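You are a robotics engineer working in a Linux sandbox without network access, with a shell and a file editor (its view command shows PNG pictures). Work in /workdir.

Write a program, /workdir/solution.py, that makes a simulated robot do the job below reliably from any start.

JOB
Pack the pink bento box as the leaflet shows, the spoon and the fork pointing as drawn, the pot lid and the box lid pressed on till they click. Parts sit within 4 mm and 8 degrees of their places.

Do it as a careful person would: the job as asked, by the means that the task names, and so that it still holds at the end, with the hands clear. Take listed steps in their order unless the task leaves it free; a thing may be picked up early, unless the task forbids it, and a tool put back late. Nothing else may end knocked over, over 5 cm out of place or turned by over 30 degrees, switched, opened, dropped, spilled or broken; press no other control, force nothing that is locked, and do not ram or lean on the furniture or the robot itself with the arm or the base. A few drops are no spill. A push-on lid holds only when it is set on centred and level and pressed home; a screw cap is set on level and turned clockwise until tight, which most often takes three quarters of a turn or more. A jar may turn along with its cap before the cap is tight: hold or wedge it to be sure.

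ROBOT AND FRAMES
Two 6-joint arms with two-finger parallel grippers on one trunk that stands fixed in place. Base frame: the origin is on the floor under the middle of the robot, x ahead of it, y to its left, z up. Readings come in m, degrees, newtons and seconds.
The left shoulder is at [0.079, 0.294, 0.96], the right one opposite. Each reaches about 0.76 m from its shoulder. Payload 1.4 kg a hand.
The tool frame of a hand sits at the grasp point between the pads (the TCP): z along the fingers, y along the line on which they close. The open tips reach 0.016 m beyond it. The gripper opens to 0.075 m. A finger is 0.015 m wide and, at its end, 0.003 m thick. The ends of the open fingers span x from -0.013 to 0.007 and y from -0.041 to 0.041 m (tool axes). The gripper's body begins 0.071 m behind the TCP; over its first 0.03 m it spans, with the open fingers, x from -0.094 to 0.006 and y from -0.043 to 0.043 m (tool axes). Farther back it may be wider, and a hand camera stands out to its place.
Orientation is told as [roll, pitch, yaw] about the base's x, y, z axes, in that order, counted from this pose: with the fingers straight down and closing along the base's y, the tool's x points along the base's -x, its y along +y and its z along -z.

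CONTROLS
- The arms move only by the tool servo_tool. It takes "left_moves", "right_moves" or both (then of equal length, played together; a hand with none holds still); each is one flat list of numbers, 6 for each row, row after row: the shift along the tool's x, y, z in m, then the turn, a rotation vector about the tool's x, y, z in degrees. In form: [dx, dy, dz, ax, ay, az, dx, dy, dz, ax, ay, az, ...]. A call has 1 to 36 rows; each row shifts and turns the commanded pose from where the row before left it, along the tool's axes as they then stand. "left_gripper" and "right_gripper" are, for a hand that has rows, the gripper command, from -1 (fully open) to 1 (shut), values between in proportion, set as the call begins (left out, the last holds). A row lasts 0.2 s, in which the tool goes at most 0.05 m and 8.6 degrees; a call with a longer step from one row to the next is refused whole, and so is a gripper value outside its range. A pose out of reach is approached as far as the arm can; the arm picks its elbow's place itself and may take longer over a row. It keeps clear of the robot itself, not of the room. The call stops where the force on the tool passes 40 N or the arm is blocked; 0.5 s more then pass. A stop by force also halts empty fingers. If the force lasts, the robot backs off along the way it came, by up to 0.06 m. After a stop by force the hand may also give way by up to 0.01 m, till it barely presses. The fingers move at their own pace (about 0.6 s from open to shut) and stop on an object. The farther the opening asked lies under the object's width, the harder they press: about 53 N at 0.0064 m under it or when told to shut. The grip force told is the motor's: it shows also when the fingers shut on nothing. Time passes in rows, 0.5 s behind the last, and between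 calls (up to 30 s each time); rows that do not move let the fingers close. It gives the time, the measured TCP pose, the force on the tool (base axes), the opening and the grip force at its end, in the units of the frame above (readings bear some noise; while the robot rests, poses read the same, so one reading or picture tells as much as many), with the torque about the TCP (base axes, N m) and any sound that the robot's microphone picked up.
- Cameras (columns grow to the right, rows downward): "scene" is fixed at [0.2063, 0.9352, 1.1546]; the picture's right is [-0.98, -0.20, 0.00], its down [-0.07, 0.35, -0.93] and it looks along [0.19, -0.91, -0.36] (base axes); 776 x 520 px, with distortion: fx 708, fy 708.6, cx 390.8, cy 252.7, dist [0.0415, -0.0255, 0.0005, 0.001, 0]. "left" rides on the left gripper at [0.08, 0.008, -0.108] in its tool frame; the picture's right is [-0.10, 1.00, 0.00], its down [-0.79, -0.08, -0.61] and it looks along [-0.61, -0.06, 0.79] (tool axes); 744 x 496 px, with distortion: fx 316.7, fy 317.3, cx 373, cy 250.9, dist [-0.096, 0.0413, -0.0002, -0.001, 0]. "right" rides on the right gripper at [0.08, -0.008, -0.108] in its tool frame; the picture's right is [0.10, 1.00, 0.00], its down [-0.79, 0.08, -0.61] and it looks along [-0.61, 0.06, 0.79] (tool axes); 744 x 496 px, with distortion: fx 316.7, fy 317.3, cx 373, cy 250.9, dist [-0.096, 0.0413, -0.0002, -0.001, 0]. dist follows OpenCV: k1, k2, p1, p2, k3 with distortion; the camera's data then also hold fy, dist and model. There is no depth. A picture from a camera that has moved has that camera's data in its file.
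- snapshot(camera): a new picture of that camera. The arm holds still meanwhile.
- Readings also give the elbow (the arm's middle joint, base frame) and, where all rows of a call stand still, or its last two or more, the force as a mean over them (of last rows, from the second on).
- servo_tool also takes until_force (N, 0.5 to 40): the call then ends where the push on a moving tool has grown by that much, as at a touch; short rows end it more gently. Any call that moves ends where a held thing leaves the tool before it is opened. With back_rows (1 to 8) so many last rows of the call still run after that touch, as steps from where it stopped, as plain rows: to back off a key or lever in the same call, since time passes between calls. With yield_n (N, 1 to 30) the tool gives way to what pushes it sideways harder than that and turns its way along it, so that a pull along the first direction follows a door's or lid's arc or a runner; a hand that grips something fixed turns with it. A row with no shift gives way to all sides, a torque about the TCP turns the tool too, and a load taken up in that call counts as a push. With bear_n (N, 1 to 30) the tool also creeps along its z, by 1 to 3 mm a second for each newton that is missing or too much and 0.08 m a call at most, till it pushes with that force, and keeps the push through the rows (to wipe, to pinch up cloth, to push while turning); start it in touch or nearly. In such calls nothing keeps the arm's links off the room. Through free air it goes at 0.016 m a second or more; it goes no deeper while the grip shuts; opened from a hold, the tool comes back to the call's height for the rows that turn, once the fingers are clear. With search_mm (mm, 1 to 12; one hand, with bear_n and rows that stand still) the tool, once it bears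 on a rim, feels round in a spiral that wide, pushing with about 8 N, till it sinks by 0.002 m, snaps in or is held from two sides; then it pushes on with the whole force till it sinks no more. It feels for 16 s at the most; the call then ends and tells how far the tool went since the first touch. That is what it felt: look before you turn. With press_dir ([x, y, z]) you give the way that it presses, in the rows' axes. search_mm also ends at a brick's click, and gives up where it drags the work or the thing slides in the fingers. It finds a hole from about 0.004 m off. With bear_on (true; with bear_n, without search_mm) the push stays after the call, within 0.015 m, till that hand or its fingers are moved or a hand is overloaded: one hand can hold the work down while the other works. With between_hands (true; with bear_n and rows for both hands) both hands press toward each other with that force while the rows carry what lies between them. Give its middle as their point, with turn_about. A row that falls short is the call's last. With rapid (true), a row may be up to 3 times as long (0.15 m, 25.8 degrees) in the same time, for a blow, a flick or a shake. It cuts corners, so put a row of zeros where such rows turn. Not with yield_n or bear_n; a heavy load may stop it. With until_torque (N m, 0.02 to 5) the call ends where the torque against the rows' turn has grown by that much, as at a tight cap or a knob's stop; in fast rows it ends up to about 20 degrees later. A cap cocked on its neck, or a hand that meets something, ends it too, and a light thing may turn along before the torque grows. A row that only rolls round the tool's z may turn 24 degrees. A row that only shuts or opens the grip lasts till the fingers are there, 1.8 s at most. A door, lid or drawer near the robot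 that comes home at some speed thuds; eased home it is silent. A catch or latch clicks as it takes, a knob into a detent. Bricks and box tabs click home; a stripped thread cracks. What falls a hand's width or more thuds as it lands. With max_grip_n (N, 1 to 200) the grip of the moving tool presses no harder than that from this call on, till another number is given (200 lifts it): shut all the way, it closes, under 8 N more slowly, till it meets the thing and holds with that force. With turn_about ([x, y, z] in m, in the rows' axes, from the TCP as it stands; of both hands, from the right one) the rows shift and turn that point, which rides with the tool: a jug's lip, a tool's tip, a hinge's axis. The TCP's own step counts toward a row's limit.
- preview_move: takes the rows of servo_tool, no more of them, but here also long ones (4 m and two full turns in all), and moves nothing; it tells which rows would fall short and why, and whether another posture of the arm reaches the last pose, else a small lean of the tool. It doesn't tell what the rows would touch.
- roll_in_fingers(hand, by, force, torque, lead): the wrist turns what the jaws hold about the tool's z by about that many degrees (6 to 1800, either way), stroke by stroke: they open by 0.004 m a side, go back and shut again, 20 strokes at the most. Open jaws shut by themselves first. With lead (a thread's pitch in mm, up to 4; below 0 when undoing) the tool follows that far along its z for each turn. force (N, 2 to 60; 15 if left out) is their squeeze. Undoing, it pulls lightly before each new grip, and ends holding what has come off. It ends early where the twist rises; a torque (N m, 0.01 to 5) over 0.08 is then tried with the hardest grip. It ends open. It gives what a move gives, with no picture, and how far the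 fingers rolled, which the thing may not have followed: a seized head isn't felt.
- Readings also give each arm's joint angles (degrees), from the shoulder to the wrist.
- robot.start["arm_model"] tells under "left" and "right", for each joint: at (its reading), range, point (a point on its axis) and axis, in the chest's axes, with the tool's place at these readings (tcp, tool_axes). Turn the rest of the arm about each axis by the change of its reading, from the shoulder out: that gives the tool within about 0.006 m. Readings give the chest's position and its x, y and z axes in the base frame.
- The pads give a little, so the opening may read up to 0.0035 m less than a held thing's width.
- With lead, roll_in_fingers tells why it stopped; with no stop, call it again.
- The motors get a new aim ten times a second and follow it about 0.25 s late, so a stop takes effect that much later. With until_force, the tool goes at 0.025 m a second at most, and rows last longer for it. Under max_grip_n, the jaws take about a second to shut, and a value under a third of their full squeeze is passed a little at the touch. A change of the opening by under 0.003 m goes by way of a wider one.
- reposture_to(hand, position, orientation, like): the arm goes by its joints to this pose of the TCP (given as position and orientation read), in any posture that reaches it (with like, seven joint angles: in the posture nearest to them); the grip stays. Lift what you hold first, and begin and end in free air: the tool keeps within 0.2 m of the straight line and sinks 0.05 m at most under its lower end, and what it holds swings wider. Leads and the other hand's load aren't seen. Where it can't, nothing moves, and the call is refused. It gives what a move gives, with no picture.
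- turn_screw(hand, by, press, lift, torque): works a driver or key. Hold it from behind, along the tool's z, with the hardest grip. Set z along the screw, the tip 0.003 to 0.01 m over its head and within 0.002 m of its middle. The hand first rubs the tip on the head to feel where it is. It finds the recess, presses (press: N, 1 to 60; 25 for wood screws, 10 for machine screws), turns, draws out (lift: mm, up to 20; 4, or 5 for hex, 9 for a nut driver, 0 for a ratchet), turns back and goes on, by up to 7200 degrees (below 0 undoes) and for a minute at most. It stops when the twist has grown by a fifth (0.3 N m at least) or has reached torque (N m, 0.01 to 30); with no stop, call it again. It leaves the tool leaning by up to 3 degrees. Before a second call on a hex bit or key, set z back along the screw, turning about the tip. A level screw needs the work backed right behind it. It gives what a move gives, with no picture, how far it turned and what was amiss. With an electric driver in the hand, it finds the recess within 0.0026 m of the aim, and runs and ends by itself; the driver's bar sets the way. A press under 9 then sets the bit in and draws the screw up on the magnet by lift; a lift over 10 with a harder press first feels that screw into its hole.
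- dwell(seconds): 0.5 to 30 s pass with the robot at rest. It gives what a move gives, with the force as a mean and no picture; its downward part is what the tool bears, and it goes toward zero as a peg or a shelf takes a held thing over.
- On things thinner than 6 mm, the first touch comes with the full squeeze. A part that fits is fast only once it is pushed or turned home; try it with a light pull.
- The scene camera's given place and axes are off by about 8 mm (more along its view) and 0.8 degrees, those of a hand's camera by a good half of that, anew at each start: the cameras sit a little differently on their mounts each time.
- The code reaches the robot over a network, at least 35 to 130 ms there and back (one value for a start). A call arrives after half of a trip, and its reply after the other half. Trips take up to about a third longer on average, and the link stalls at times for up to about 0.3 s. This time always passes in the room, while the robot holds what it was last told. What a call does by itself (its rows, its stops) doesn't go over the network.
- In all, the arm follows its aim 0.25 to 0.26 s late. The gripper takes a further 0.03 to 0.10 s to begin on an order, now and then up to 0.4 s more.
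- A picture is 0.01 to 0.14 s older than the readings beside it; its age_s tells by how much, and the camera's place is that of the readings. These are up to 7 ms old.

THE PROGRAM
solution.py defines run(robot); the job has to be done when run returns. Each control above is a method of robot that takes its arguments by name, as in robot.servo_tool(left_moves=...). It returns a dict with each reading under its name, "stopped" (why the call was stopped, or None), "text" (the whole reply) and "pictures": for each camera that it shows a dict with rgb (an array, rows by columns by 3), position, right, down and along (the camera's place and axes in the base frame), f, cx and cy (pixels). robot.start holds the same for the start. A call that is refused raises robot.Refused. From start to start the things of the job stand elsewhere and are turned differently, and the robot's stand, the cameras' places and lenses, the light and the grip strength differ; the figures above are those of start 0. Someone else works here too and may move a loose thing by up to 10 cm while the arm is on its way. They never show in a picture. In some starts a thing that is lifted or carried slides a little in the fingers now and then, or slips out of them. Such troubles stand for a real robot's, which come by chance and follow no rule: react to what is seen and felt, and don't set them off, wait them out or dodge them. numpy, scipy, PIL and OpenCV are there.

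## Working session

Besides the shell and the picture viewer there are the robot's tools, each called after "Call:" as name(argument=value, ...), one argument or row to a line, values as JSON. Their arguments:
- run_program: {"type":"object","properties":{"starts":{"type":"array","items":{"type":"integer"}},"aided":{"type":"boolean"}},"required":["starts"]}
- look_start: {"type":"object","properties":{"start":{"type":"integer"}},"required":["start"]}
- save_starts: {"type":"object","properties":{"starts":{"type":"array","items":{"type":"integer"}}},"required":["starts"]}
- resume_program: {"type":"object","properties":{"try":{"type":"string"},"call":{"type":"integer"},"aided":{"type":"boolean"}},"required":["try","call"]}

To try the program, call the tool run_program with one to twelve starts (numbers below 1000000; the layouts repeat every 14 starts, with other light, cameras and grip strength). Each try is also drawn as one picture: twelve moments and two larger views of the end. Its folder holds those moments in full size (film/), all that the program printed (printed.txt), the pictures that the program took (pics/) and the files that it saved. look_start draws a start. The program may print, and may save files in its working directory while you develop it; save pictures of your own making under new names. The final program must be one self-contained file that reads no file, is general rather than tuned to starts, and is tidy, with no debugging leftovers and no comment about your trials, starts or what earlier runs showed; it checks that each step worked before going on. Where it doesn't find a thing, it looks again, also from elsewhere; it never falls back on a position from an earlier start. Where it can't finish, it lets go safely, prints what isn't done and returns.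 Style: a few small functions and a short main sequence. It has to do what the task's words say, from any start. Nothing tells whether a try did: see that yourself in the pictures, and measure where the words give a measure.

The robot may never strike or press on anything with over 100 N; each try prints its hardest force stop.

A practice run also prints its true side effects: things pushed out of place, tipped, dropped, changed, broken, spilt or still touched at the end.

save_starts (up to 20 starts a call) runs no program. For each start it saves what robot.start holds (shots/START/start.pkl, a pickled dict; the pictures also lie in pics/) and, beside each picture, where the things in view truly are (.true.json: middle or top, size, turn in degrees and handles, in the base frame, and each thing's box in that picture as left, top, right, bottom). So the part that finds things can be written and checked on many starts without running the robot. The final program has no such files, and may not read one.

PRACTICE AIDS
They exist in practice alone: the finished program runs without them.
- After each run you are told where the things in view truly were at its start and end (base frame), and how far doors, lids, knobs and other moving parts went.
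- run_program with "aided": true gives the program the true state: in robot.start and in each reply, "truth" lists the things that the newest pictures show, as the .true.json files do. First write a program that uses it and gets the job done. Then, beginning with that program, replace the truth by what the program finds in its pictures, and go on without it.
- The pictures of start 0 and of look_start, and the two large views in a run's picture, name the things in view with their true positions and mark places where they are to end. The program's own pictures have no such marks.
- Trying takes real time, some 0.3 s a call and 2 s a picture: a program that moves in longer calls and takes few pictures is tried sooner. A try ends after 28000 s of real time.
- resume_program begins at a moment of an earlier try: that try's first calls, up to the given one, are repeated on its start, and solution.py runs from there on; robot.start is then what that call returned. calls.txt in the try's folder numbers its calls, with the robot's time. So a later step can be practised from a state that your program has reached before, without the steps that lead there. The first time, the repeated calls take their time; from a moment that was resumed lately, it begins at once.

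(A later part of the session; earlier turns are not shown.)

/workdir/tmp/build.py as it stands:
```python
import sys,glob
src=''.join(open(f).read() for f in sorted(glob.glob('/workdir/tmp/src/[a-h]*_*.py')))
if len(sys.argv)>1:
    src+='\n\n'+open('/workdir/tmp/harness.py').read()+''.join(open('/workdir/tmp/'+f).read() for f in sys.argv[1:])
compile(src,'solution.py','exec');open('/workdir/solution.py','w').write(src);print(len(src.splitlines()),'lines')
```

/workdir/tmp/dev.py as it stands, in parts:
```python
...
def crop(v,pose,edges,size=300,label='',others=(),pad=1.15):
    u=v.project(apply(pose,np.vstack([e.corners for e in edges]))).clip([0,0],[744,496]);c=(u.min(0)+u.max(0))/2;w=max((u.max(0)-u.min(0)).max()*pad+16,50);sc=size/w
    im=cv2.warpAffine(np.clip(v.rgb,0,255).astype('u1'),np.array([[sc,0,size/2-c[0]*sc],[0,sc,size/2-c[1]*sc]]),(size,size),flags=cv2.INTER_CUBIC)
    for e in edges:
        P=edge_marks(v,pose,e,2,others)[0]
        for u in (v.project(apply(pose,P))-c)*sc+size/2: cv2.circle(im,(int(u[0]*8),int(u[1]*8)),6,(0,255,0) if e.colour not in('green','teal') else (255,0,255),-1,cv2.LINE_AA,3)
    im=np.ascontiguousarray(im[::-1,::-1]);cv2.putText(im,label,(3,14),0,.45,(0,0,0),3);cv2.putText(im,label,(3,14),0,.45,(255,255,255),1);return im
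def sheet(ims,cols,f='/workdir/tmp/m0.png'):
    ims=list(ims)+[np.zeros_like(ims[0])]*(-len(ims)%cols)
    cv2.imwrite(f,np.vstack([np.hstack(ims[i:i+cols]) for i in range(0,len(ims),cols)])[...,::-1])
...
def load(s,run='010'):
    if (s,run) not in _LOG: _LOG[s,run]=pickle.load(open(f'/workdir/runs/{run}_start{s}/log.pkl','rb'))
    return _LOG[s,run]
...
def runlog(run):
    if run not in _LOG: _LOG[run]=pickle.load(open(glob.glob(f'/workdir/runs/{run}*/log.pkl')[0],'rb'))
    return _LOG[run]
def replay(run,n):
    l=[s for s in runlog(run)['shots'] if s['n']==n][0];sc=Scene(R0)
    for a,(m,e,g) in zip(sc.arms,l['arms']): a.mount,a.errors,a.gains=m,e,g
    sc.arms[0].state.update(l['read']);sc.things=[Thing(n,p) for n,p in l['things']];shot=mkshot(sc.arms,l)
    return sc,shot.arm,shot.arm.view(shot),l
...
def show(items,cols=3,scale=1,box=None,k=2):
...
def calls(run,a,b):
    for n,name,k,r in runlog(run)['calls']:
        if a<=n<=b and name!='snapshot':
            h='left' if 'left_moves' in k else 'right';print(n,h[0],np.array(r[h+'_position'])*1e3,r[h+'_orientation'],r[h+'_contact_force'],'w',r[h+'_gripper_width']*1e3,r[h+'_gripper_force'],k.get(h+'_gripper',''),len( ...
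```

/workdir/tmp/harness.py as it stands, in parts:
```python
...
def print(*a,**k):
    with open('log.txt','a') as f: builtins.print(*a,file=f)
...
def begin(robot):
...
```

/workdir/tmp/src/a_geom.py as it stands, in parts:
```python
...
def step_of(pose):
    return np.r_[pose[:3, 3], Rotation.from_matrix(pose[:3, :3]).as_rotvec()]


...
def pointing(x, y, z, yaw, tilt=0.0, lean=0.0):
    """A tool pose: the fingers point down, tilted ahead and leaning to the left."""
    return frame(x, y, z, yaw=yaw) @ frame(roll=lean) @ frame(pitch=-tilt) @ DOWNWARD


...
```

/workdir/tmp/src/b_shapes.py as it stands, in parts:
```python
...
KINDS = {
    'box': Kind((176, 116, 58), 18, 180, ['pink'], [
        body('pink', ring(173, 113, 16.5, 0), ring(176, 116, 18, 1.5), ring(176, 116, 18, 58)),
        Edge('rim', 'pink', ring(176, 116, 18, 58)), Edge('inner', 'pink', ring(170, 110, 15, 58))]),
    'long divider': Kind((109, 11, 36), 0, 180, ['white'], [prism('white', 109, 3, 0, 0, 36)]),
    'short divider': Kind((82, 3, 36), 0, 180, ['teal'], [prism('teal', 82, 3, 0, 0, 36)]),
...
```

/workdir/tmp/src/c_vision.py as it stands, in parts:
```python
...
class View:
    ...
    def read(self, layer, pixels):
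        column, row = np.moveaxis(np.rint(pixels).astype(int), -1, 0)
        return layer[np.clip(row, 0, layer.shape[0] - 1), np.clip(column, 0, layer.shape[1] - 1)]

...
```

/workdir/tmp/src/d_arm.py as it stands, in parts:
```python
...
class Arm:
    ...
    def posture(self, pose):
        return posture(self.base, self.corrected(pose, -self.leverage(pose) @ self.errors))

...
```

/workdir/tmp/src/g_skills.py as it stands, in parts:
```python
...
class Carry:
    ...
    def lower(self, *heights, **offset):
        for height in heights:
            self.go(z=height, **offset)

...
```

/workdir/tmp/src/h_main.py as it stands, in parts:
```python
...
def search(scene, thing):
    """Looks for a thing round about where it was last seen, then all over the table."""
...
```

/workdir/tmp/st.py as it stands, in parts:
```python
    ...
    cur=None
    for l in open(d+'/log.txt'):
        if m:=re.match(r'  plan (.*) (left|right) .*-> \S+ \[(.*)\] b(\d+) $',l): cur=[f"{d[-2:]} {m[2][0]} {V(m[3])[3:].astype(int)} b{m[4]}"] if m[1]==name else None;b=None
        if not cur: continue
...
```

View /workdir/tmp/m0.png

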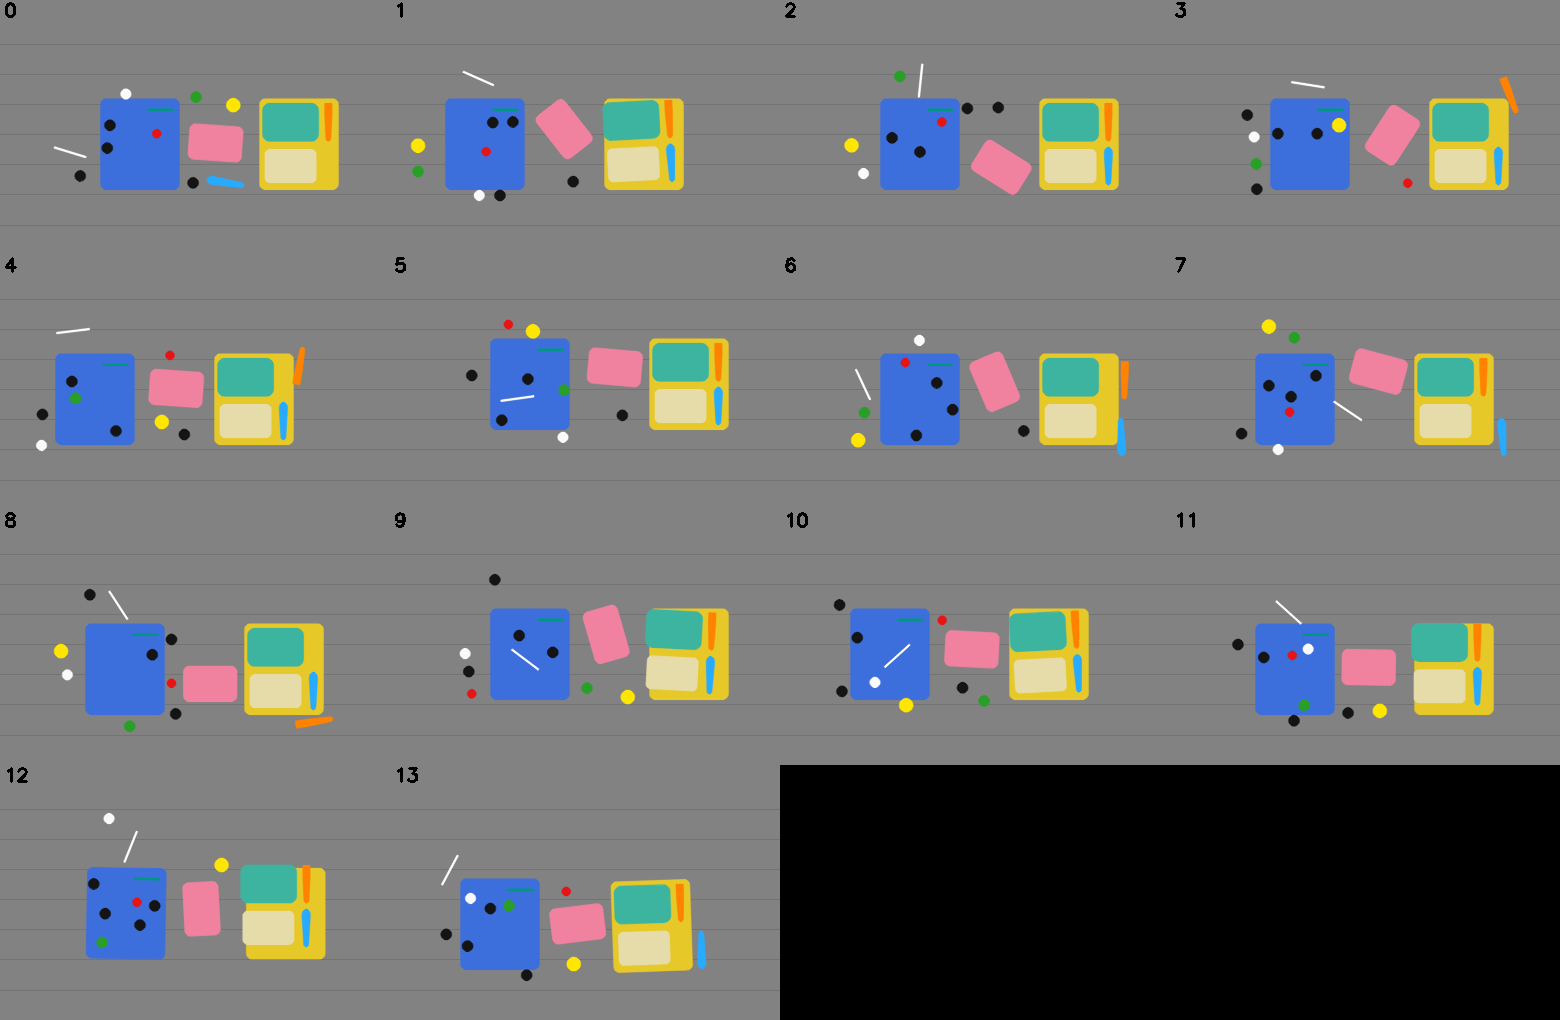

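```bash
cd /workdir/tmp; export OMP_NUM_THREADS=1 OPENBLAS_NUM_THREADS=1; python st.py 022 roll pot cup tomato
```

```text
## roll | plan yaw tilt bend | true-believed at looks... | before release: believed, error | end-before
28 l [-9 25 -6] b57 0.68[0. -1.3 -2.8] 0.63[0.9 -1.3 -2.6] | [0.6 0.7 2.6] e[0.3 -1.7 -2.4] | d[1. 0.] end[1.9 -1. ] insp 0.61/0.79 [-0.5 0.1]
28 l [11 24 6] b48 0.79[0.8 0.5 -2.9] 0.68[0.5 1. -2.4] | [-1. -0.4 2.9] e[1.9 1.2 -2.7] | d[-1. 0.] end[-0.1 0.8] insp 0.63/0.75 [-0.6 -0.1]
28 l [-9 35 -6] b60 0.67[-0.5 -0.4 -2.9] 0.52[-1.1 -0.8 -2.4] | [-0.4 -0.4 1.6] e[0.2 -0.9 -3.4] | d[2. -3.] end[1.8 -4.3] insp 0.68/0.97 [-0.6 0. ]
28 l [10 35 6] b47 0.69[-1.3 2.6 -3. ] 0.57[-2.1 2. -3.2] | [0.4 0.4 2.5] e[-2.4 2.1 -3.3] | d[-0.1 -2. ] end[-2.1 0.5] insp 0.68/0.73 [-0.7 -0.5]
29 l [-10 20 -7] b84 0.67[0.1 -2.6 -1.5] 0.71[0.8 -1.6 -2.7] | [1.3 -0.9 0.9] e[1.1 -0.5 -2.7] | d[0. -1.] end[2.4 -2.4] insp 0.57/0.68 [0.5 0.4]
29 l [10 20 5] b78 0.68[1.5 0.2 -3. ] 0.67[0.8 1.4 -2.2] | [1.5 -1.4 1.5] e[0.9 1.8 -3.3] | d[1. -2.] end[3.4 -1.6] insp 0.47/0.72 [-0.6 0.1]
29 l [-10 35 -7] b90 0.61[-2. -1. -3.8] 0.59[14.7 -16.3 -8.8] | [-0.5 -0.8 1.2] e[10.6 -12.5 -4. ] | d[1. 0.] end[11.1 -13.3] insp 0.65/0.91 [-0.2 -0.6]
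29 l [29 39 -1] b77 0.50[-0.4 0.2 -0.6] 0.39[0.4 0.2 -0.4] | [0.2 0.9 1.9] e[-0.4 0.4 -0.9] | d[0. 0.] end[-0.2 1.3] insp 0.60/0.69 [0. -0.4]
30 r [-7 25 -7] b84 0.20[-0.2 -1.3 -3.7] 0.58[0. -1.5 -2.3] | [0.2 -0.1 1.6] e[-0.9 -0.5 -3.4] | d[1.1 1. ] end[0.4 0.4] insp 0.59/0.77 [0. 0.]
30 l [12 30 7] b51 0.64[-1.3 0.8 -3. ] 0.51[0.5 1. -3.1] | [0. 0. 1.6] e[0.4 0.1 -3.4] | d[0. -0.9] end[0.4 -0.8] insp 0.60/0.74 [-0.1 0.2]
30 l [-8 35 -6] b60 0.51[-2.2 -1.3 -3.2] 0.32[-1.5 -1.4 -3. ] | [-0.1 -0.3 1.1] e[-1.7 -1.8 -2.9] | d[1. -1.] end[-0.8 -3.1] insp 0.64/0.97 [0.4 0.3]
30 l [12 35 7] b45 0.50[-2. 0.5 -3.2] 0.38[-2.4 1.4 -3.9] | [-0.3 -1. 3.4] e[-1.2 2.7 -3.2] | d[-0.1 -1. ] end[-1.6 0.7] insp 0.68/0.76 [-0.2 0. ]
33 l [-7 24 -7] b52 0.64[-0.4 -0.3 -3.7] 0.55[0.4 -0.9 -2.6] | [0.5 0. 2.9] e[1.3 -0.3 -3.7] | d[1. 0.] end[2.8 -0.3] insp 0.59/0.71 [0.1 -1.1]
33 l [12 30 7] b46 0.58[-1.4 1.8 -2.9] 0.56[0. 1.4 -3.6] | [-0.7 -0.7 0.5] e[-0.3 2.3 -2.3] | d[0.9 -2.1] end[-0.1 -0.5] insp 0.64/0.83 [-1.1 0.3]
33 l [-7 34 -6] b54 0.55[-0.7 -0.8 -3.3] 0.30[-1.6 -1. -2.8] | [0.3 -0.1 1.5] e[-0.6 0.1 -4.3] | d[0.9 -2.1] end[0.6 -2.1] insp 0.62/0.96 [-0.2 0.5]
33 l [40 35 7] b35 0.56[-1.1 2.1 -2.9] 0.40[-1.1 2.3 -2.9] | [-1. 0.8 2.9] e[-0.8 1.6 -2.7] | d[-0.5 -0.9] end[-2.3 1.5] insp 0.63/0.83 [0.4 -0.5]
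34 r [-10 20 -7] b79 0.48[0.1 -1.9 -2.8] 0.63[1.8 -1.8 -2.5] | [0.6 0.4 1.1] e[1.8 -1.8 -1.9] | d[0. 1.] end[2.4 -0.4] insp 0.59/0.72 [-0.5 -0.1]
34 r [10 20 6] b85 0.55[1.8 1.5 -2.7] 0.54[1.6 1.1 -2.4] | [0.9 -0.1 1.9] e[0.5 2.5 -1.7] | d[1. -1.] end[2.4 1.4] insp 0.61/0.71 [-0.6 0.2]
34 r [-10 35 -6] b87 0.45[-1.1 -0.9 -2.1] 0.42[0.4 -0.8 -3.4] | [-0.6 -1. 3.3] e[0. -0.4 -4.1] | d[0. 1.] end[-0.6 -0.4] insp 0.69/0.60 [-0.4 0.3]
34 r [10 35 6] b93 0.52[0.2 1.4 -3.6] 0.47[0.3 0.9 -2.6] | [0.9 -0.1 1. ] e[0.5 1.5 -3.8] | d[0. -1.] end[1.4 0.4] insp 0.53/0.90 [-0.7 -0.1]
## pot | plan yaw tilt bend | true-believed at looks... | before release: believed, error | end-before
28 l [-89 30 0] b72 0.57[0. 0.5 -1.1] 0.23[0. 0.3 -1.1] | [0.9 -0.2 2.1] e[0.3 -0.9 -1.1] | d[0. 0.] end[1.2 -1.1] insp 0.91/0.85 [0.2 0.7]
30 l [-88 24 0] b66 0.39[-0.3 -3. 0.7] 0.02[-0.3 -3.8 0.6] | [0.2 -0.4 1.5] e[1.4 -2.5 1.5] | d[1. -1.] end[2.6 -3.9] insp 0.86/0.82 [0.4 0.6]
33 l [-61 25 0] b68 0.43[0.3 -0.9 -1.3] 0.13[0.1 -1.6 -1.5] | [0.7 -0.5 2. ] e[0.6 -1. -2. ] | d[-0.5 -0.9] end[0.8 -2.4] insp 0.91/0.78 [0.1 0.7]
34 l [-90 35 0] b82 0.37[1.3 -4.4 1.1] 0.29[-0.1 -5.7 0.8] | [0.5 0.4 2.1] e[-1.8 -6.7 0.9] | d[0. -1.] end[-1.3 -7.3] insp 0.85/0.73 [-0.1 0.8]
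## cup | plan yaw tilt bend | true-believed at looks... | before release: believed, error | end-before
28 r [101 25 1] b91 0.75[0.4 0.7 0.1] 0.79[-0.1 1.6 0.3] | [0.2 -0.6 2.5] e[0. 1.1 0.5] | d[1. 1.] end[1.2 1.5] insp 0.87/0.88 [-0.2 0.1]
30 l [-88 10 0] b63 0.59[0.1 -2.1 -0.1] 0.65[0.1 -1. 0.7] | [-0.2 0.1 2.4] e[-0.1 -1.3 0.6] | d[0. -1.] end[-0.3 -2.2] insp 0.93/0.79 [0. 0.4]
33 r [126 26 0] b88 0.71[-0.3 2.1 0.9] 0.77[0.7 1.7 0. ] | [0.7 0.4 1.9] e[0.5 0.6 0.1] | d[0. 0.] end[1.2 1. ] insp 0.92/1.00 [0.1 -0.6]
34 l [-90 11 0] b66 0.64[-0.2 -1.9 0.8] 0.51[0.3 -0.6 -0.1] | [0. 0.3 1.8] e[0.7 -1. 0.2] | d[-1. 0.] end[-0.3 -0.7] insp 0.81/0.86 [0.2 0.7]
## tomato | plan yaw tilt bend | true-believed at looks... | before release: believed, error | end-before
28 l [-78 20 -1] b77 0.78[0.8 -1.3 -0.2] 0.67[1.1 -1.1 -0.4] | [0.7 -0.5 13.1] e[1.1 -1.7 -0.1] | d[0.9 -0.1] end[2.7 -2.3] insp 0.70/1.00 [-0.5 0.7]
30 l [-78 20 0] b78 0.57[1. -0.9 -0.4] 0.42[1.6 -3.6 1.5] | [0.4 0.9 12.5] e[1.6 -2.8 0.5] | d[0.6 -2.4] end[2.6 -4.3] insp 0.54/0.89 [-0.5 -0.3]
33 l [-98 45 -1] b100 0.60[0.7 -1.7 -0.3] 0.35[2.3 -0.4 0. ] | [0.6 7.5 18.9] e[2. 0. 0.1] | d[-2.2 0.6] end[0.4 8.1] insp 0.51/1.00 [0.4 0.8]
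34 l [-86 20 0] b77 0.60[1.2 -0.5 -0.3] 0.62[1.1 0.8 -0.6] | [0. -0.7 12.4] e[1.2 0.5 -1.4] | d[-1. -1.8] end[0.2 -2. ] insp 0.47/0.93 [-0.6 -0.5]
```

```bash
cd /workdir/tmp; export OMP_NUM_THREADS=1 OPENBLAS_NUM_THREADS=1; cat > q2.py <<'E'
from dev import *
import re
ims=[]
for s in (28,30,33,34):
    run=f'022_start{s}';cur=None;got={}
    for l in open(glob.glob(f'/workdir/runs/{run}')[0]+'/log.txt'):
        if m:=re.match(r'  plan (.*) (left|right) ',l): cur=m[1]
        if m:=re.search(r'\[(\d+)\] before release',l): got.setdefault(cur,[]).append(int(m[1]))
    for n in [got['roll'][0],got['roll'][3],got['pot'][0],got['cup'][0],got['tomato'][0]]:
        sc,a,v,l=replay(run,n);im=np.clip(v.rgb,0,255).astype('u1')[::-1,::-1][90:400,217:527].copy();cv2.putText(im,f'{s}:{n}',(4,16),0,.6,(255,255,255),2);ims.append(im)
sheet(ims,5)
E
python q2.py
```

```text
(no output)
```

View /workdir/tmp/m0.png

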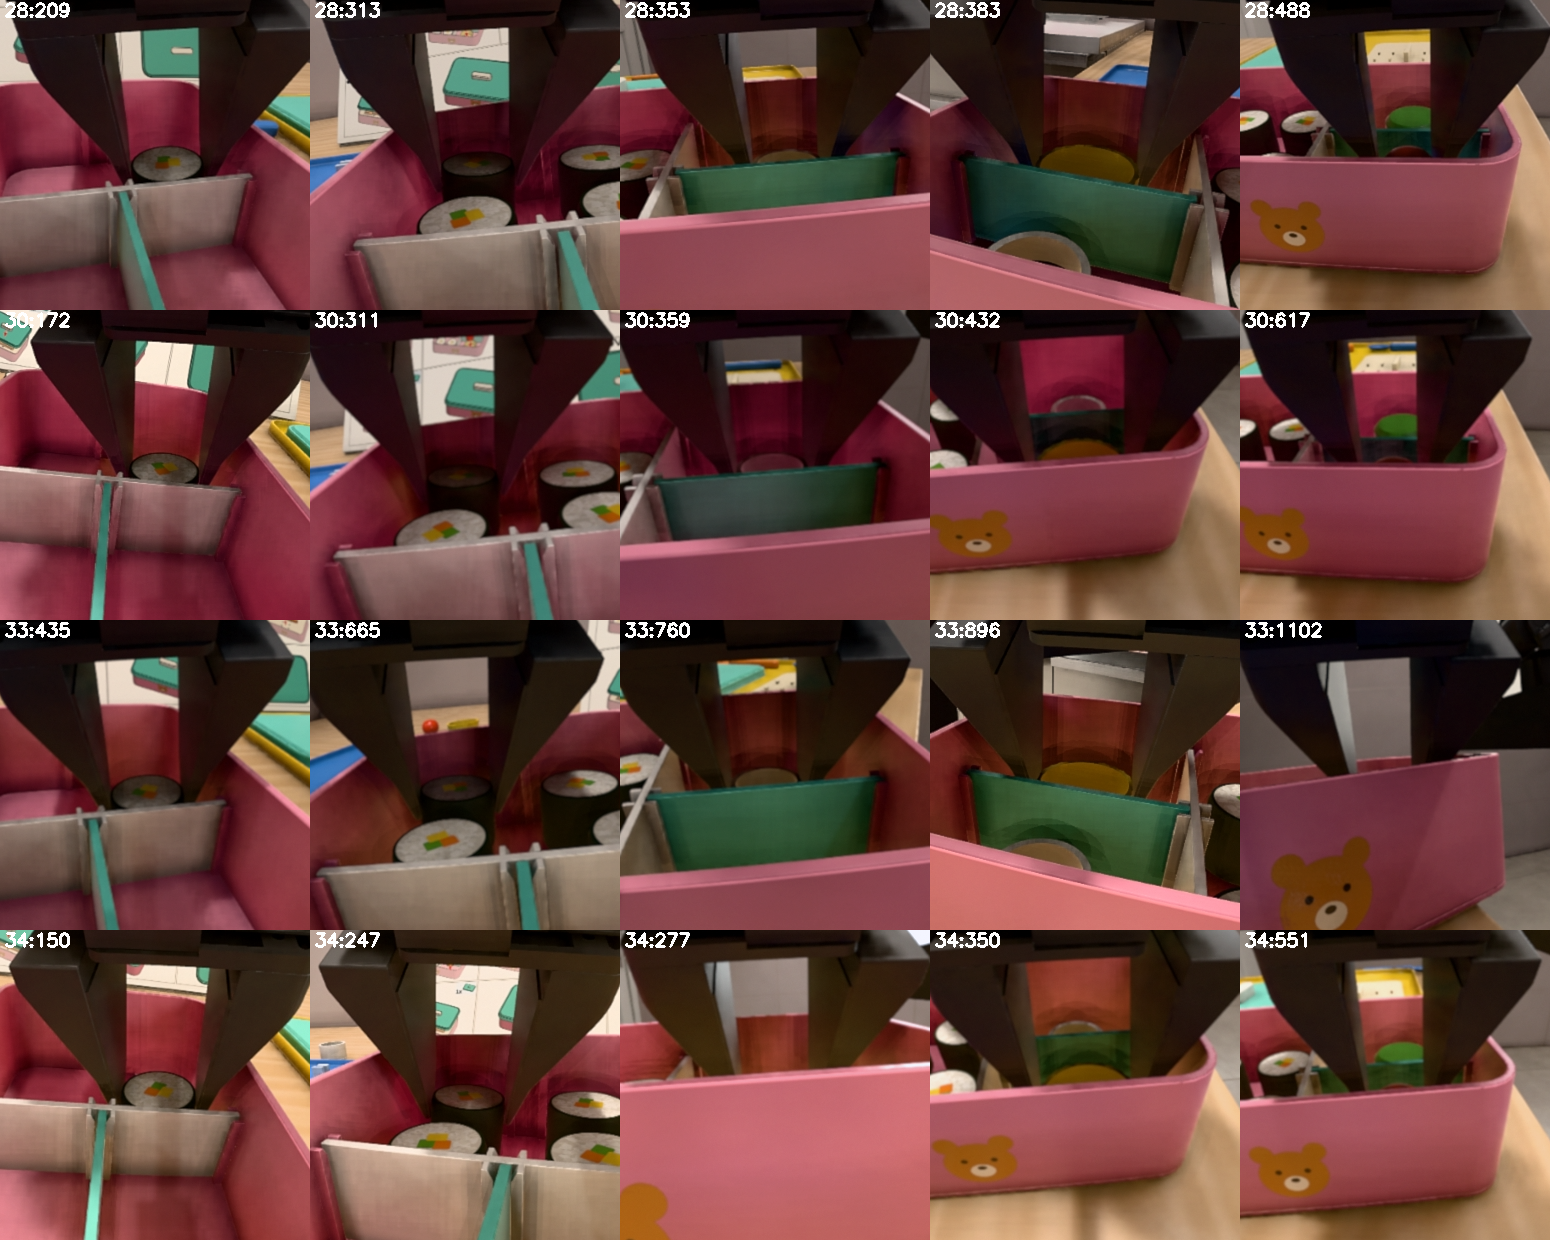

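```bash
cd /workdir/tmp; export OMP_NUM_THREADS=1 OPENBLAS_NUM_THREADS=1; cat > q2.py <<'E'
from dev import *
import re
ims=[]
for s in (28,30,33,34):
    run=f'022_start{s}';S=runlog(run)['shots']
    for name in ('pot','roll'):
        I=[i for i,l in enumerate(S) if l.get('carry',{}).get('name')==name and l['carry']['box'] is not None][:2]
        for i in ([I[0]-1]+I if name=='pot' else [I[0]-1]+I):
            sc,a,v,l=replay(run,S[i]['n']);f=l['fits'][0][2]
            v.rgb=255*(v.rgb/255).clip(0,1)**.7
            ims.append(crop(v,f[0],KINDS[name].edges,250,f"{s}:{l['n']} {f[1]:.2f}",pad=1.5))
sheet(ims,6)
E
python q2.py
```

```text
(no output)
```

View /workdir/tmp/m0.png

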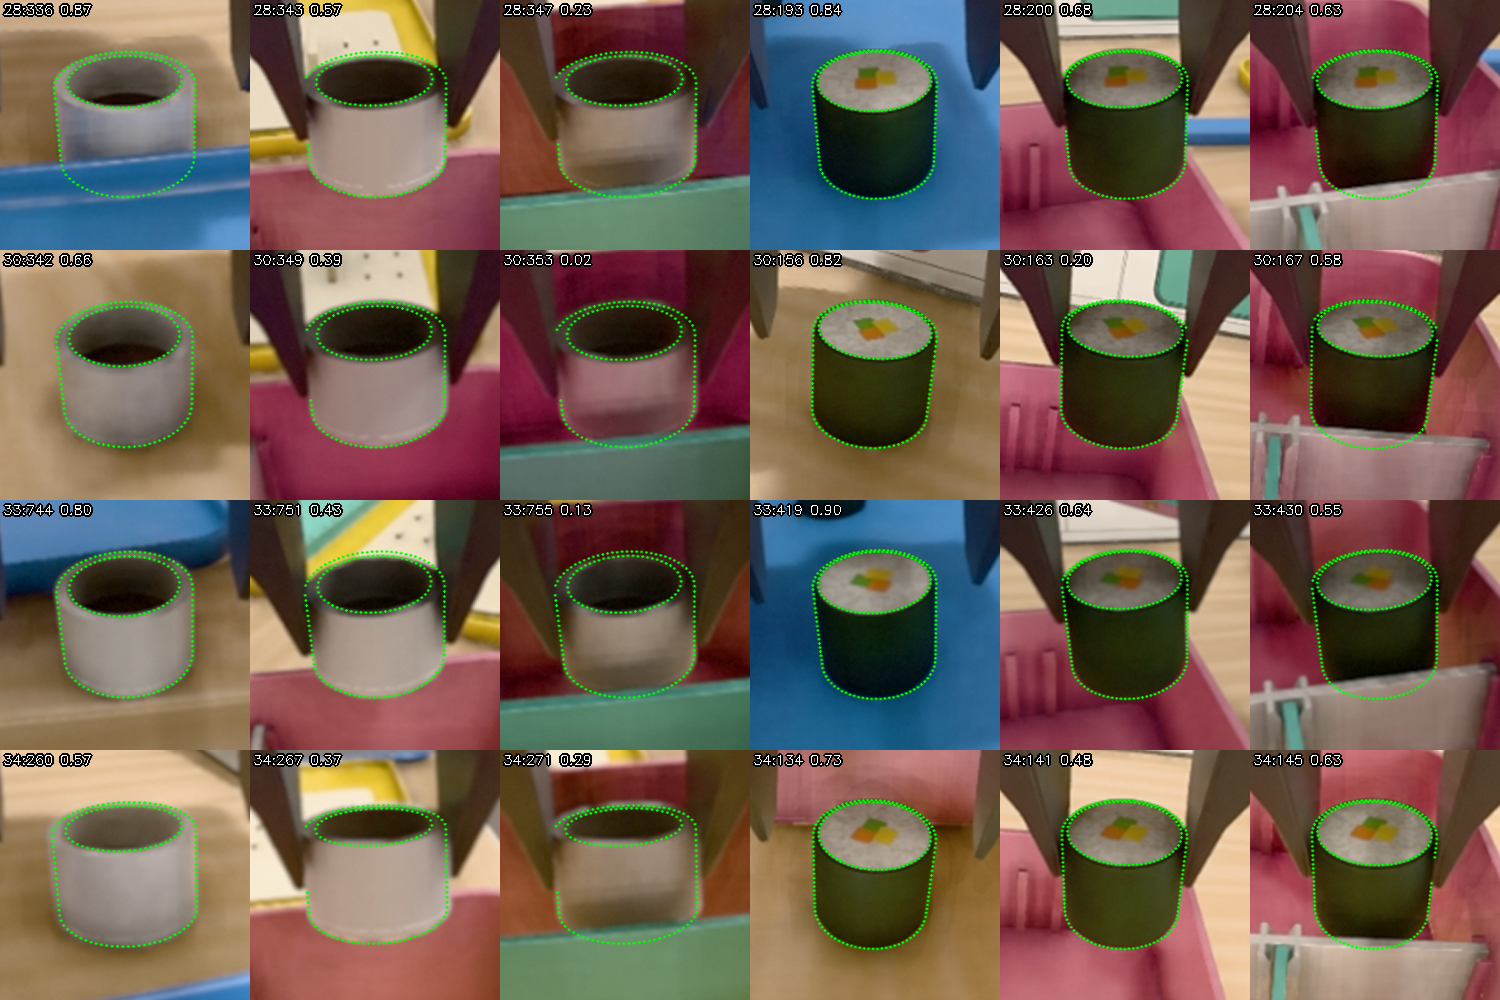

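```bash
cd /workdir/tmp; export OMP_NUM_THREADS=1 OPENBLAS_NUM_THREADS=1; awk '/== step 4/,/INSPECT/' ../runs/022_start28/log.txt | cut -c1-200 | head -30; python - <<'E'
from dev import *
import re
L=open('/workdir/runs/022_start28/log.txt').read()
ns=[int(x) for x in re.findall(r'\[(\d+)\] before release',L)]
for n in ns[:5]:
    print('--',n);calls('022_start28',n-1,n+3)
E
```

```text
== step 4 roll call 243 t=355 cpu=126
  plan roll left 0.5 [529. 286. 783.  -2.  35.   0.] b94 -> 2.9 [474. -78. 784.  -9.  35.  -6.] b60 
   [246] fit roll 0.76/1.00 moved [-2.1 -0.1 3.1 0.1 -0.0 -0.5] true [-0.7 0.9 3.1 0.1 -0.0 -0.0] tilt 0
   [250] fit roll 0.82/1.00 moved [0.6 1.0 -0.8 0.1 0.4 2.0] true [-0.1 1.8 2.3 0.2 0.4 0.0] tilt 0
   [253] gripped w 32.9 slid [2.2 0.0 -1.0 0.0 0.4 0.0]
   [257] fit box 0.94/0.39 moved [-3.4 -0.9 0.5 -0.3 0.4 0.3] true [-0.7 -0.5 0.4 -0.0 -0.1 -0.1] tilt 0
   [257] look 0.67,0.67,0.47/0.96 [0.6 0.3 -0.3 -0.1 0.0 0.1] true [2.9 0.7 63.2] yaw 0.0 tilt 6 off [3.4 1.1 66.1 0.0 -0.3 -0.6] F [-0.8 1.0 -0.5] w 32.9
   [258] go z62.2 off [-0.3 1.8 64.8 0.3 0.3 -0.2] F [-0.6 0.4 0.4] w 32.9
   [259] go z43.6 off [-0.5 0.4 44.7 0.1 0.1 -0.1] F [-1.8 1.8 0.9] w 32.9
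   [260] go z25.0 off [0.6 1.5 24.7 0.1 0.1 -0.1] F [-0.3 0.6 0.8] w 32.9
   [261] fit box 0.81/0.45 moved [0.2 -0.0 -0.1 0.0 -0.0 -0.2] true [-0.5 -0.5 0.3 0.0 -0.1 -0.3] tilt 0
   [261] look 0.52,0.53,0.46/0.96 [-0.3 -0.1 0.5 -0.0 0.4 0.0] true [-1.1 0.7 22.2] yaw 0.0 tilt 6 off [0.0 1.5 24.6 -0.1 -0.3 0.1] F [-0.3 0.6 0.8] w 32.9
   [262] go z19.2 off [-1.2 -1.0 21.9 -0.2 0.1 0.1] F [0.7 -1.3 0.0] w 32.9
   [263] go z13.5 off [-0.2 1.5 14.8 0.2 0.2 0.3] F [1.0 -1.0 1.0] w 32.9
   [264] go z7.8 off [0.2 -1.2 7.2 0.0 -0.1 0.0] F [0.3 -0.1 0.9] w 32.9
   [265] goT z2.0 off [1.3 -1.4 0.3 -0.4 -0.4 0.1] F [-3.1 2.2 0.5] w 32.8
   [266] goT z2.0 off [-0.4 -0.4 1.6 -0.1 -0.1 0.2] F [0.8 -0.7 -0.3] w 32.8
   [267] before release true [-0.2 -1.3 -1.8] yaw 0.0 tilt 6 off [-0.4 -0.4 1.6 -0.1 -0.1 0.2] F [0.8 -0.7 -0.3] w 32.8
   [273] fit box 0.88/0.94 moved [3.5 0.9 -0.9 0.2 -0.6 -0.1] true [3.0 0.3 -0.6 0.2 -0.7 -0.4] tilt 0
   [273] INSPECT l roll 0.54/0.79 [1.5 -0.9]=[1.9 -1.0 0.0]; roll 0.66/0.75 [-0.7 0.6]=[-0.1 0.8 0.0]; roll 0.68/0.97 [1.2 -4.3]=[1.8 -4.3 0.0]
-- 209
208 l [434.6 -76.7 786.2] [-7.3, -22.9, -7.6] [0.4, -1.0, 1.5] w 33.0 10.9  2 
210 l [433.9 -76.1 786.8] [-7.2, -22.8, -7.6] [0.7, -0.7, -0.4] w 33.0 10.8  2 
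211 l [434.  -76.1 786.7] [-7.2, -22.8, -7.6] [0.5, -0.5, -0.7] w 40.2 0.0 -0.06666666666666665 2 
212 l [425.9 -72.4 804.1] [-7.0, -23.0, -7.9] [2.0, -1.3, -0.5] w 40.2 0.0  3 
-- 238
237 l [438.9 -27.3 786. ] [5.8, -23.5, 7.8] [0.6, -0.4, 0.1] w 32.599999999999994 13.2  2 
239 l [439.5 -27.7 786.1] [5.6, -23.6, 8.0] [-0.7, -0.6, -0.5] w 32.599999999999994 12.6  2 
240 l [439.2 -27.9 786.1] [5.6, -23.6, 7.9] [-0.3, 0.7, 0.0] w 39.4 0.0 -0.06666666666666665 2 
241 l [432.8 -28.1 801.4] [5.6, -23.4, 8.2] [1.8, -1.8, -0.8] w 39.4 0.0  3 
-- 267
266 l [480.6 -74.5 784.5] [-8.2, -33.9, -5.8] [0.8, -0.7, -0.3] w 32.800000000000004 11.5  2 
268 l [480.4 -73.7 783.8] [-8.1, -33.7, -5.9] [-0.6, 1.7, -0.2] w 32.800000000000004 11.8  2 
269 l [480.4 -73.8 784.7] [-8.0, -33.7, -5.9] [-1.9, -0.6, 0.6] w 40.0 0.0 -0.06666666666666665 2 
270 l [470.3 -68.1 796.3] [-7.9, -33.3, -5.8] [2.0, -0.9, -0.6] w 40.0 0.0  3 
-- 313
312 l [477.4 -29.6 782.7] [6.8, -32.7, 5.3] [-0.7, 1.0, 0.7] w 32.800000000000004 12.6  2 
314 l [478.4 -28.8 782.2] [6.7, -32.8, 5.4] [-0.8, -0.2, 0.0] w 32.800000000000004 12.1  2 
315 l [477.7 -28.1 780.5] [6.8, -32.7, 5.4] [-1.1, 0.9, 0.0] w 39.9 0.0 -0.06666666666666665 2 
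316 l [467.2 -31.3 795.7] [6.5, -32.7, 5.6] [2.2, -3.5, -1.2] w 39.9 0.0  3 
-- 353
352 l [373.9 -77.9 776.6] [-2.5, -29.4, -89.1] [-1.1, 1.3, 0.0] w 31.2 13.8  2 
354 l [373.8 -78.5 776.9] [-2.4, -29.4, -89.2] [0.4, 0.0, -1.0] w 31.2 13.7  2 
355 l [373.7 -78.5 776.9] [-2.4, -29.4, -89.2] [0.6, -0.2, -0.9] w 37.8 0.0 -0.01333333333333342 2 
356 l [374.1 -69.3 793.4] [-2.5, -29.3, -88.9] [1.4, -1.7, -0.7] w 37.8 0.1  3 
```

```bash
cd /workdir/tmp; export OMP_NUM_THREADS=1 OPENBLAS_NUM_THREADS=1; awk '/== step 0/,/Trying/' ../runs/022_start31/log.txt | cut -c1-200 | head -12;awk '/== step 6/,/Trying/' ../runs/022_start29/log.txt | cut -c1-200 | head -12; python - <<'E'
from dev import *
calls('022_start31',56,66)
calls('022_start29',562,575)
print([r['text'] for n,name,k,r in runlog('022_start29')['calls'] if n==571])
E
```

```text
== step 0 long divider call 84 t=141 cpu=90
  plan long divider left 10.7 [668. 225. 782. -59.  50.   7.] b34 -> 2.3 [379. -35. 782.  -0.  50.   0.] b95 STOP
   [87] fit long divider 0.94/1.00 moved [-3.5 -2.3 -3.3 0.2 -0.1 0.7] true [-4.7 -2.4 -3.3 0.2 -0.1 0.5] tilt 0
   [89] fit long divider 0.03/1.00 moved [-7.5 0.9 3.4 0.0 0.1 -0.6] true [-12.2 -1.6 0.1 0.3 -0.0 -0.1] tilt 0
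   [89] fit long divider 0.79/0.71 moved [-14.9 -5.8 -9.1 -1.3 0.3 2.9] true [11.0 17.8 -12.3 -1.3 0.3 -0.1] tilt 0
   [89] fit long divider 0.56/0.82 moved [3.5 -6.7 -9.5 -1.2 0.2 3.0] true [-7.7 17.4 -12.7 -1.2 0.2 0.0] tilt 0
   [89] fit long divider 0.22/1.00 moved [1.4 -2.5 -0.9 0.2 0.2 1.6] true [-48.6 15.7 -4.2 0.2 0.2 10.6] tilt 0
Trying again: the long divider is not where it was.
== step 6 pot call 562 t=1100 cpu=427
  plan pot left 0.2 [292. 357. 770. -10.  20.   0.] b140 -> 1.6 [383.   8. 773. -91.  21.  -0.] b85 
   [565] fit pot 0.95/1.00 moved [5.8 -0.4 4.3 -0.1 -1.1 -0.1] true [2.0 2.2 4.3 -0.1 -1.1 -0.0] tilt 0
   [569] fit pot 0.96/1.00 moved [0.9 -0.2 -0.6 -0.0 -0.8 0.5] true [2.8 2.0 3.7 -0.2 -1.9 0.0] tilt 0
Trying again: the pot was not gripped.
56 l [415.8 250.5 767.8] [1.5, -21.2, 0.7] [0.5, -0.4, -1.2] w 32.800000000000004 0.1 0.11999999999999988 2 
57 l [409.4 250.6 788.9] [1.2, -21.8, 1.1] [0.7, 0.8, -1.1] w 32.800000000000004 0.0  3 
58 l [410.2 250.3 834.1] [1.3, -21.6, 1.0] [0.8, 0.1, -1.0] w 32.800000000000004 0.1  3 
59 l [248.3 327.4 997.4] [1.1, -5.8, 1.2] [0.1, -0.3, 0.5] w 75.1 0.0 -1.0 10 
60 r [429.4 -50.7 862.2] [1.1, -18.4, 56.3] [-0.8, -0.1, 1.6] w 24.7 0.1 0.33333333333333326 14 
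62 r [425.5 -51.9 834.9] [1.7, -17.9, 56.9] [1.4, 0.1, 0.0] w 24.7 0.0  2 
63 r [426.1 -50.8 822.5] [1.5, -18.2, 56.9] [0.1, -0.1, 1.0] w 24.7 0.1  2 
64 r [423.8 -48.8 809.2] [1.8, -18.1, 57.0] [-0.3, -0.2, 1.2] w 24.7 0.0  2 
66 r [425.3 -48.7 802.2] [1.7, -18.1, 56.7] [-0.1, -1.1, -0.3] w 24.7 0.0  2 
562 l [393.5  44.7 882.6] [-2.0, -8.9, -38.0] [-0.3, -0.7, 0.3] w 74.7 0.1 -1.0 13 
564 l [290.4 359.8 831. ] [0.5, -22.6, -11.5] [0.3, -0.1, 0.9] w 54.300000000000004 0.0 -0.43999999999999995 16 
566 l [296.3 358.5 807.4] [0.1, -24.1, -11.7] [0.2, 0.3, 1.9] w 54.300000000000004 0.1  2 
567 l [295.5 358.6 796.4] [0.2, -24.1, -11.6] [0.9, -0.2, 0.1] w 54.300000000000004 0.0  2 
568 l [295.  358.3 795.7] [0.1, -24.0, -11.6] [-0.7, 0.3, 0.8] w 54.300000000000004 0.1  2 
570 l [297.6 358.4 796.4] [0.3, -24.7, -11.7] [0.0, 0.4, 0.9] w 54.300000000000004 0.0  2 
571 l [298.8 358.7 797.4] [0.7, -25.1, -11.9] [0.2, 0.8, 0.1] w 54.300000000000004 0.0  2 
572 l [297.6 358.3 796.7] [0.5, -24.9, -11.9] [-0.3, -0.2, 0.7] w 0.0 42.1 1.0 2 
573 l [297.6 358.2 796.7] [0.5, -24.9, -11.9] [0.7, 0.0, -0.7] w 54.4 0.1 -0.43999999999999995 2 
574 l [298.8 357.3 880.5] [0.8, -25.5, -12.0] [-0.7, 0.4, -1.3] w 54.4 0.0  3 
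575 l [266.  348.8 876.5] [-1.7, -7.5, 11.5] [-1.0, -0.8, -0.5] w 74.80000000000001 0.0 -1.0 7 
["time: 1115.2\nleft_position: [0.2988, 0.3587, 0.7974]\nleft_orientation: [0.7, -25.1, -11.9]\nleft_contact_force: [0.2, 0.8, 0.1]\nleft_ft_torque: [0.0, 0.03, -0.03]\nleft_gripper_width: 0.0543\nleft_gripper_force: 0.0\nleft_joint angles: [-16.9, 0.5, 0.0, 151.8, 5.1, 78.8, -26.4]\nleft_elbow: [0.0797, 0.3036, 1.2239]\nright_position: [0.2507, -0.3274, 0.9984]\nright_orientation: [-1.3, -12.3, 1.9]\nright_contact_force: [0.5, 0.9, 0.4]\nright_ft_torque: [-0.01, 0.0, 0.0]\nright_gripper_width: 0.0754\nright_gripper_force: 0.0\nright_joint angles: [-6.8, -19.0, 0.0, 115.3, 71.4, 89.4, -8.5]\nright_elbow: [-0.0071, -0.2905, 1.2092]\nleft joints allow a turn about the tool's z of: [90.0, 0.0]\nchest position: [0.0, 0.0001, 0.96]\nchest axes: [[1.0, 0.0, 0.0], [0.0, 1.0, 0.0], [0.0, 0.0, 1.0]]"]
```

```bash
cd /workdir/tmp; export OMP_NUM_THREADS=1 OPENBLAS_NUM_THREADS=1; python - <<'E'
from dev import *
calls('022_start31',84,100)
for n,name,k,r in runlog('022_start31')['calls']:
    if 86<=n<=91: print(n,name,r.get('time'),r.get('left_joint angles'),[l for l in r['text'].split('\n') if not l.startswith(('time','left_','right_','chest'))])
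show([('022_start31',87),('022_start31',89)],2,k=1)
E
cat > x6.py <<'E'
def run(robot):
    sc,ex=begin(robot);a=sc.arms[0]
    for y in (0.3,0.1,0.5):
      for yaw in (0,-45,-90,60):
        for tilt in (0,10,20,35):
            out=[]
            for x in (.36,.33,.31,.29,.27,.25,.23):
                P=[pointing(x,y,z,yaw,tilt) for z in (.9,.77)]
                if min(posture(a.base,p).slack for p in P)<1: out.append(f'{x}:lim');continue
                rows=[np.r_[s[:3],np.degrees(s[3:])] for s in (step_of(inv(p)@q) for p,q in zip([a.read_pose]+P,P))]
                r=robot.preview_move(left_moves=np.ravel(rows).tolist())
                if 'row 2' in r['text'].lower() or 'short' in r['text']: 
                    out.append(f"{x}: {r['text'][:250]!r}" );
                    if 'no row' not in r['text'].lower(): break
            print(y,yaw,tilt,out)
    print(r)
E
python build.py x6.py
```

```text
84 r [336.1 -63.3 874. ] [0.2, -18.3, 90.4] [-0.9, -0.3, -2.0] w 9.1 0.0  3 
85 r [ 251.1 -327.1  993.8] [0.9, -7.9, -0.2] [0.0, 0.1, -0.7] w 74.80000000000001 0.1 -1.0 17 
86 l [581.2 238.  852.2] [5.7, -46.8, -62.1] [0.0, 1.4, 0.9] w 48.9 0.1 -0.30666666666666687 22 
88 l [665.1 219.  833.6] [4.4, -46.9, -61.9] [-5.4, 0.9, 0.3] w 48.9 0.1  4 
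90 l [661.5 219.8 878.4] [2.3, -46.1, -60.4] [3.9, 0.3, -1.8] w 48.9 0.0  3 
91 l [512.2 215.7 889.1] [1.2, -4.0, -9.9] [0.4, 0.4, 0.0] w 74.89999999999999 0.0 -1.0 18 
93 l [581.9 237.  852.6] [6.4, -42.3, -62.9] [2.9, -0.2, 0.0] w 49.8 0.0 -0.30666666666666687 16 
95 l [660.6 223.1 812.8] [2.1, -40.8, -60.3] [5.5, 0.3, 1.3] w 49.8 0.0  3 
97 l [664.6 222.8 905.7] [7.7, -43.2, -63.8] [-1.3, 0.7, 0.3] w 48.7 0.1  3 
98 l [509.9 219.1 876.9] [0.9, -1.0, -9.8] [2.2, -0.3, 1.5] w 74.80000000000001 0.1 -1.0 18 
100 l [578.7 236.8 845.9] [5.1, -46.8, -62.1] [0.3, -0.1, -0.2] w 49.2 0.0 -0.30666666666666687 16 
86 servo_tool 165.2 [-1.3, 41.1, 0.0, 85.5, 22.2, 52.9, -50.2] ["left joints allow a turn about the tool's z of: [60.0, -170.0]"]
87 snapshot None None ['taken']
88 servo_tool 166.7 [0.7, 66.1, 0.0, 43.3, 39.1, 53.0, -48.5] ["left joints allow a turn about the tool's z of: [70.0, -30.0]"]
89 snapshot None None ['taken']
90 servo_tool 168.2 [0.6, 67.6, 0.0, 29.6, 52.9, 53.0, -48.6] ["left joints allow a turn about the tool's z of: [70.0, -10.0]"]
91 servo_tool 172.5 [10.9, 54.8, 0.0, 44.4, 76.7, 91.3, 1.0] ["left joints allow a turn about the tool's z of: [120.0, -120.0]"]
1532 lines
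```

Call:
run_program(
  starts=[29],
  aided=true,
)

```text
start 29: the program ran to its end; ended at 39 s after 257 calls; force stops 0; side effects: none; picture: runs/023_start29/film.png
truly, at the start (base frame, m): pink bento box middle [0.521, 0.071, 0.774], turned 38.0 degrees; long white divider middle [0.69, 0.356, 0.763], turned 66.0 degrees; short teal divider middle [0.586, 0.267, 0.767], turned -90.0 degrees; rice roll middle [0.545, 0.242, 0.763], turned -152.0 degrees; rice roll middle [0.3, 0.285, 0.759], turned 69.0 degrees; rice roll middle [0.346, 0.04, 0.759], turned 157.0 degrees; rice roll middle [0.543, 0.309, 0.763], turned -65.0 degrees; yellow fluted cup middle [0.466, 0.558, 0.756], turned 155.0 degrees; cherry tomato middle [0.446, 0.331, 0.761], turned 104.0 degrees; white sauce pot middle [0.3, 0.354, 0.755], turned 171.0 degrees; cream cutlery deck middle [0.404, -0.16, 0.757], turned -88.0 degrees; blue baby spoon middle [0.409, -0.286, 0.755], turned -177.0 degrees; orange baby fork middle [0.555, -0.279, 0.755], turned -177.0 degrees; green pot lid middle [0.38, 0.558, 0.753], turned -22.0 degrees; teal bento lid middle [0.55, -0.153, 0.762], turned -88.0 degrees; blue tray middle [0.471, 0.335, 0.752], turned -90.0 degrees
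truly, at the end (base frame, m): pink bento box middle [0.521, 0.071, 0.774], turned 38.0 degrees; long white divider middle [0.69, 0.356, 0.763], turned 66.0 degrees; short teal divider middle [0.586, 0.267, 0.767], turned -90.0 degrees; rice roll middle [0.545, 0.242, 0.763], turned -152.0 degrees; rice roll middle [0.3, 0.285, 0.759], turned 69.0 degrees; rice roll middle [0.346, 0.04, 0.759], turned 157.0 degrees; rice roll middle [0.543, 0.309, 0.763], turned -65.0 degrees; yellow fluted cup middle [0.466, 0.558, 0.756], turned 155.0 degrees; cherry tomato middle [0.446, 0.331, 0.761], turned 104.0 degrees; white sauce pot middle [0.3, 0.354, 0.755], turned 171.0 degrees; cream cutlery deck middle [0.404, -0.16, 0.757], turned -88.0 degrees; blue baby spoon middle [0.409, -0.286, 0.755], turned -177.0 degrees; orange baby fork middle [0.555, -0.279, 0.755], turned -177.0 degrees; green pot lid middle [0.38, 0.558, 0.753], turned -22.0 degrees; teal bento lid middle [0.55, -0.153, 0.762], turned -88.0 degrees; blue tray middle [0.471, 0.335, 0.752], turned -90.0 degrees
```

```bash
cd /workdir/tmp; head -c 1800 ../runs/023_start29/log.txt
```

```text
0.3 0 0 []
0.3 0 10 ['0.23: "left hand would fall short: row 1, 2 (row 1: the arm would meet the robot\'s body; short by 0.006 m and 0.0 degrees; no clear posture reaches the last pose from here; it does with the tool turned by [-10.0, 11.0, -2.0] degrees about the base axes)"']
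0.3 0 20 ['0.29: "left hand would fall short: row 2 (row 2: the arm would meet the robot\'s body; short by 0.016 m and 0.0 degrees; no clear posture reaches the last pose from here; it does with the tool turned by [-10.0, 11.0, -4.0] degrees about the base axes)"']
0.3 0 35 ['0.31: "left hand would fall short: row 2 (row 2: the arm would meet the robot\'s body; short by 0.051 m and 0.0 degrees; no clear posture reaches the last pose from here; it does with the tool turned by [-9.0, 11.0, -6.0] degrees about the base axes)"']
0.3 -45 0 []
0.3 -45 10 []
0.3 -45 20 ['0.25: "left hand would fall short: row 2 (row 2: the arm would meet the robot\'s body; short by 0.019 m and 0.0 degrees; no clear posture reaches the last pose from here; it does with the tool turned by [-10.0, 10.0, -5.0] degrees about the base axes)"']
0.3 -45 35 ['0.27: "left hand would fall short: row 2 (row 2: the arm would meet the robot\'s body; short by 0.049 m and 0.0 degrees; no clear posture reaches the last pose from here; it does with the tool turned by [-9.0, 9.0, -9.0] degrees about the base axes)"']
0.3 -90 0 []
0.3 -90 10 []
0.3 -90 20 []
0.3 -90 35 ['0.23:lim']
0.3 60 0 []
0.3 60 10 []
0.3 60 20 ['0.23: "left hand would fall short: row 2 (row 2: the arm would meet the robot\'s body; short by 0.031 m and 0.0 degrees; no clear posture reaches the last pose from here; it does with the tool turned by [-13.0, 8.0, 0.0] degrees about the base axes)"']
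0.3 60 35 ['0.25: "left hand would fall short: row 2 (row 2: the arm woul
```

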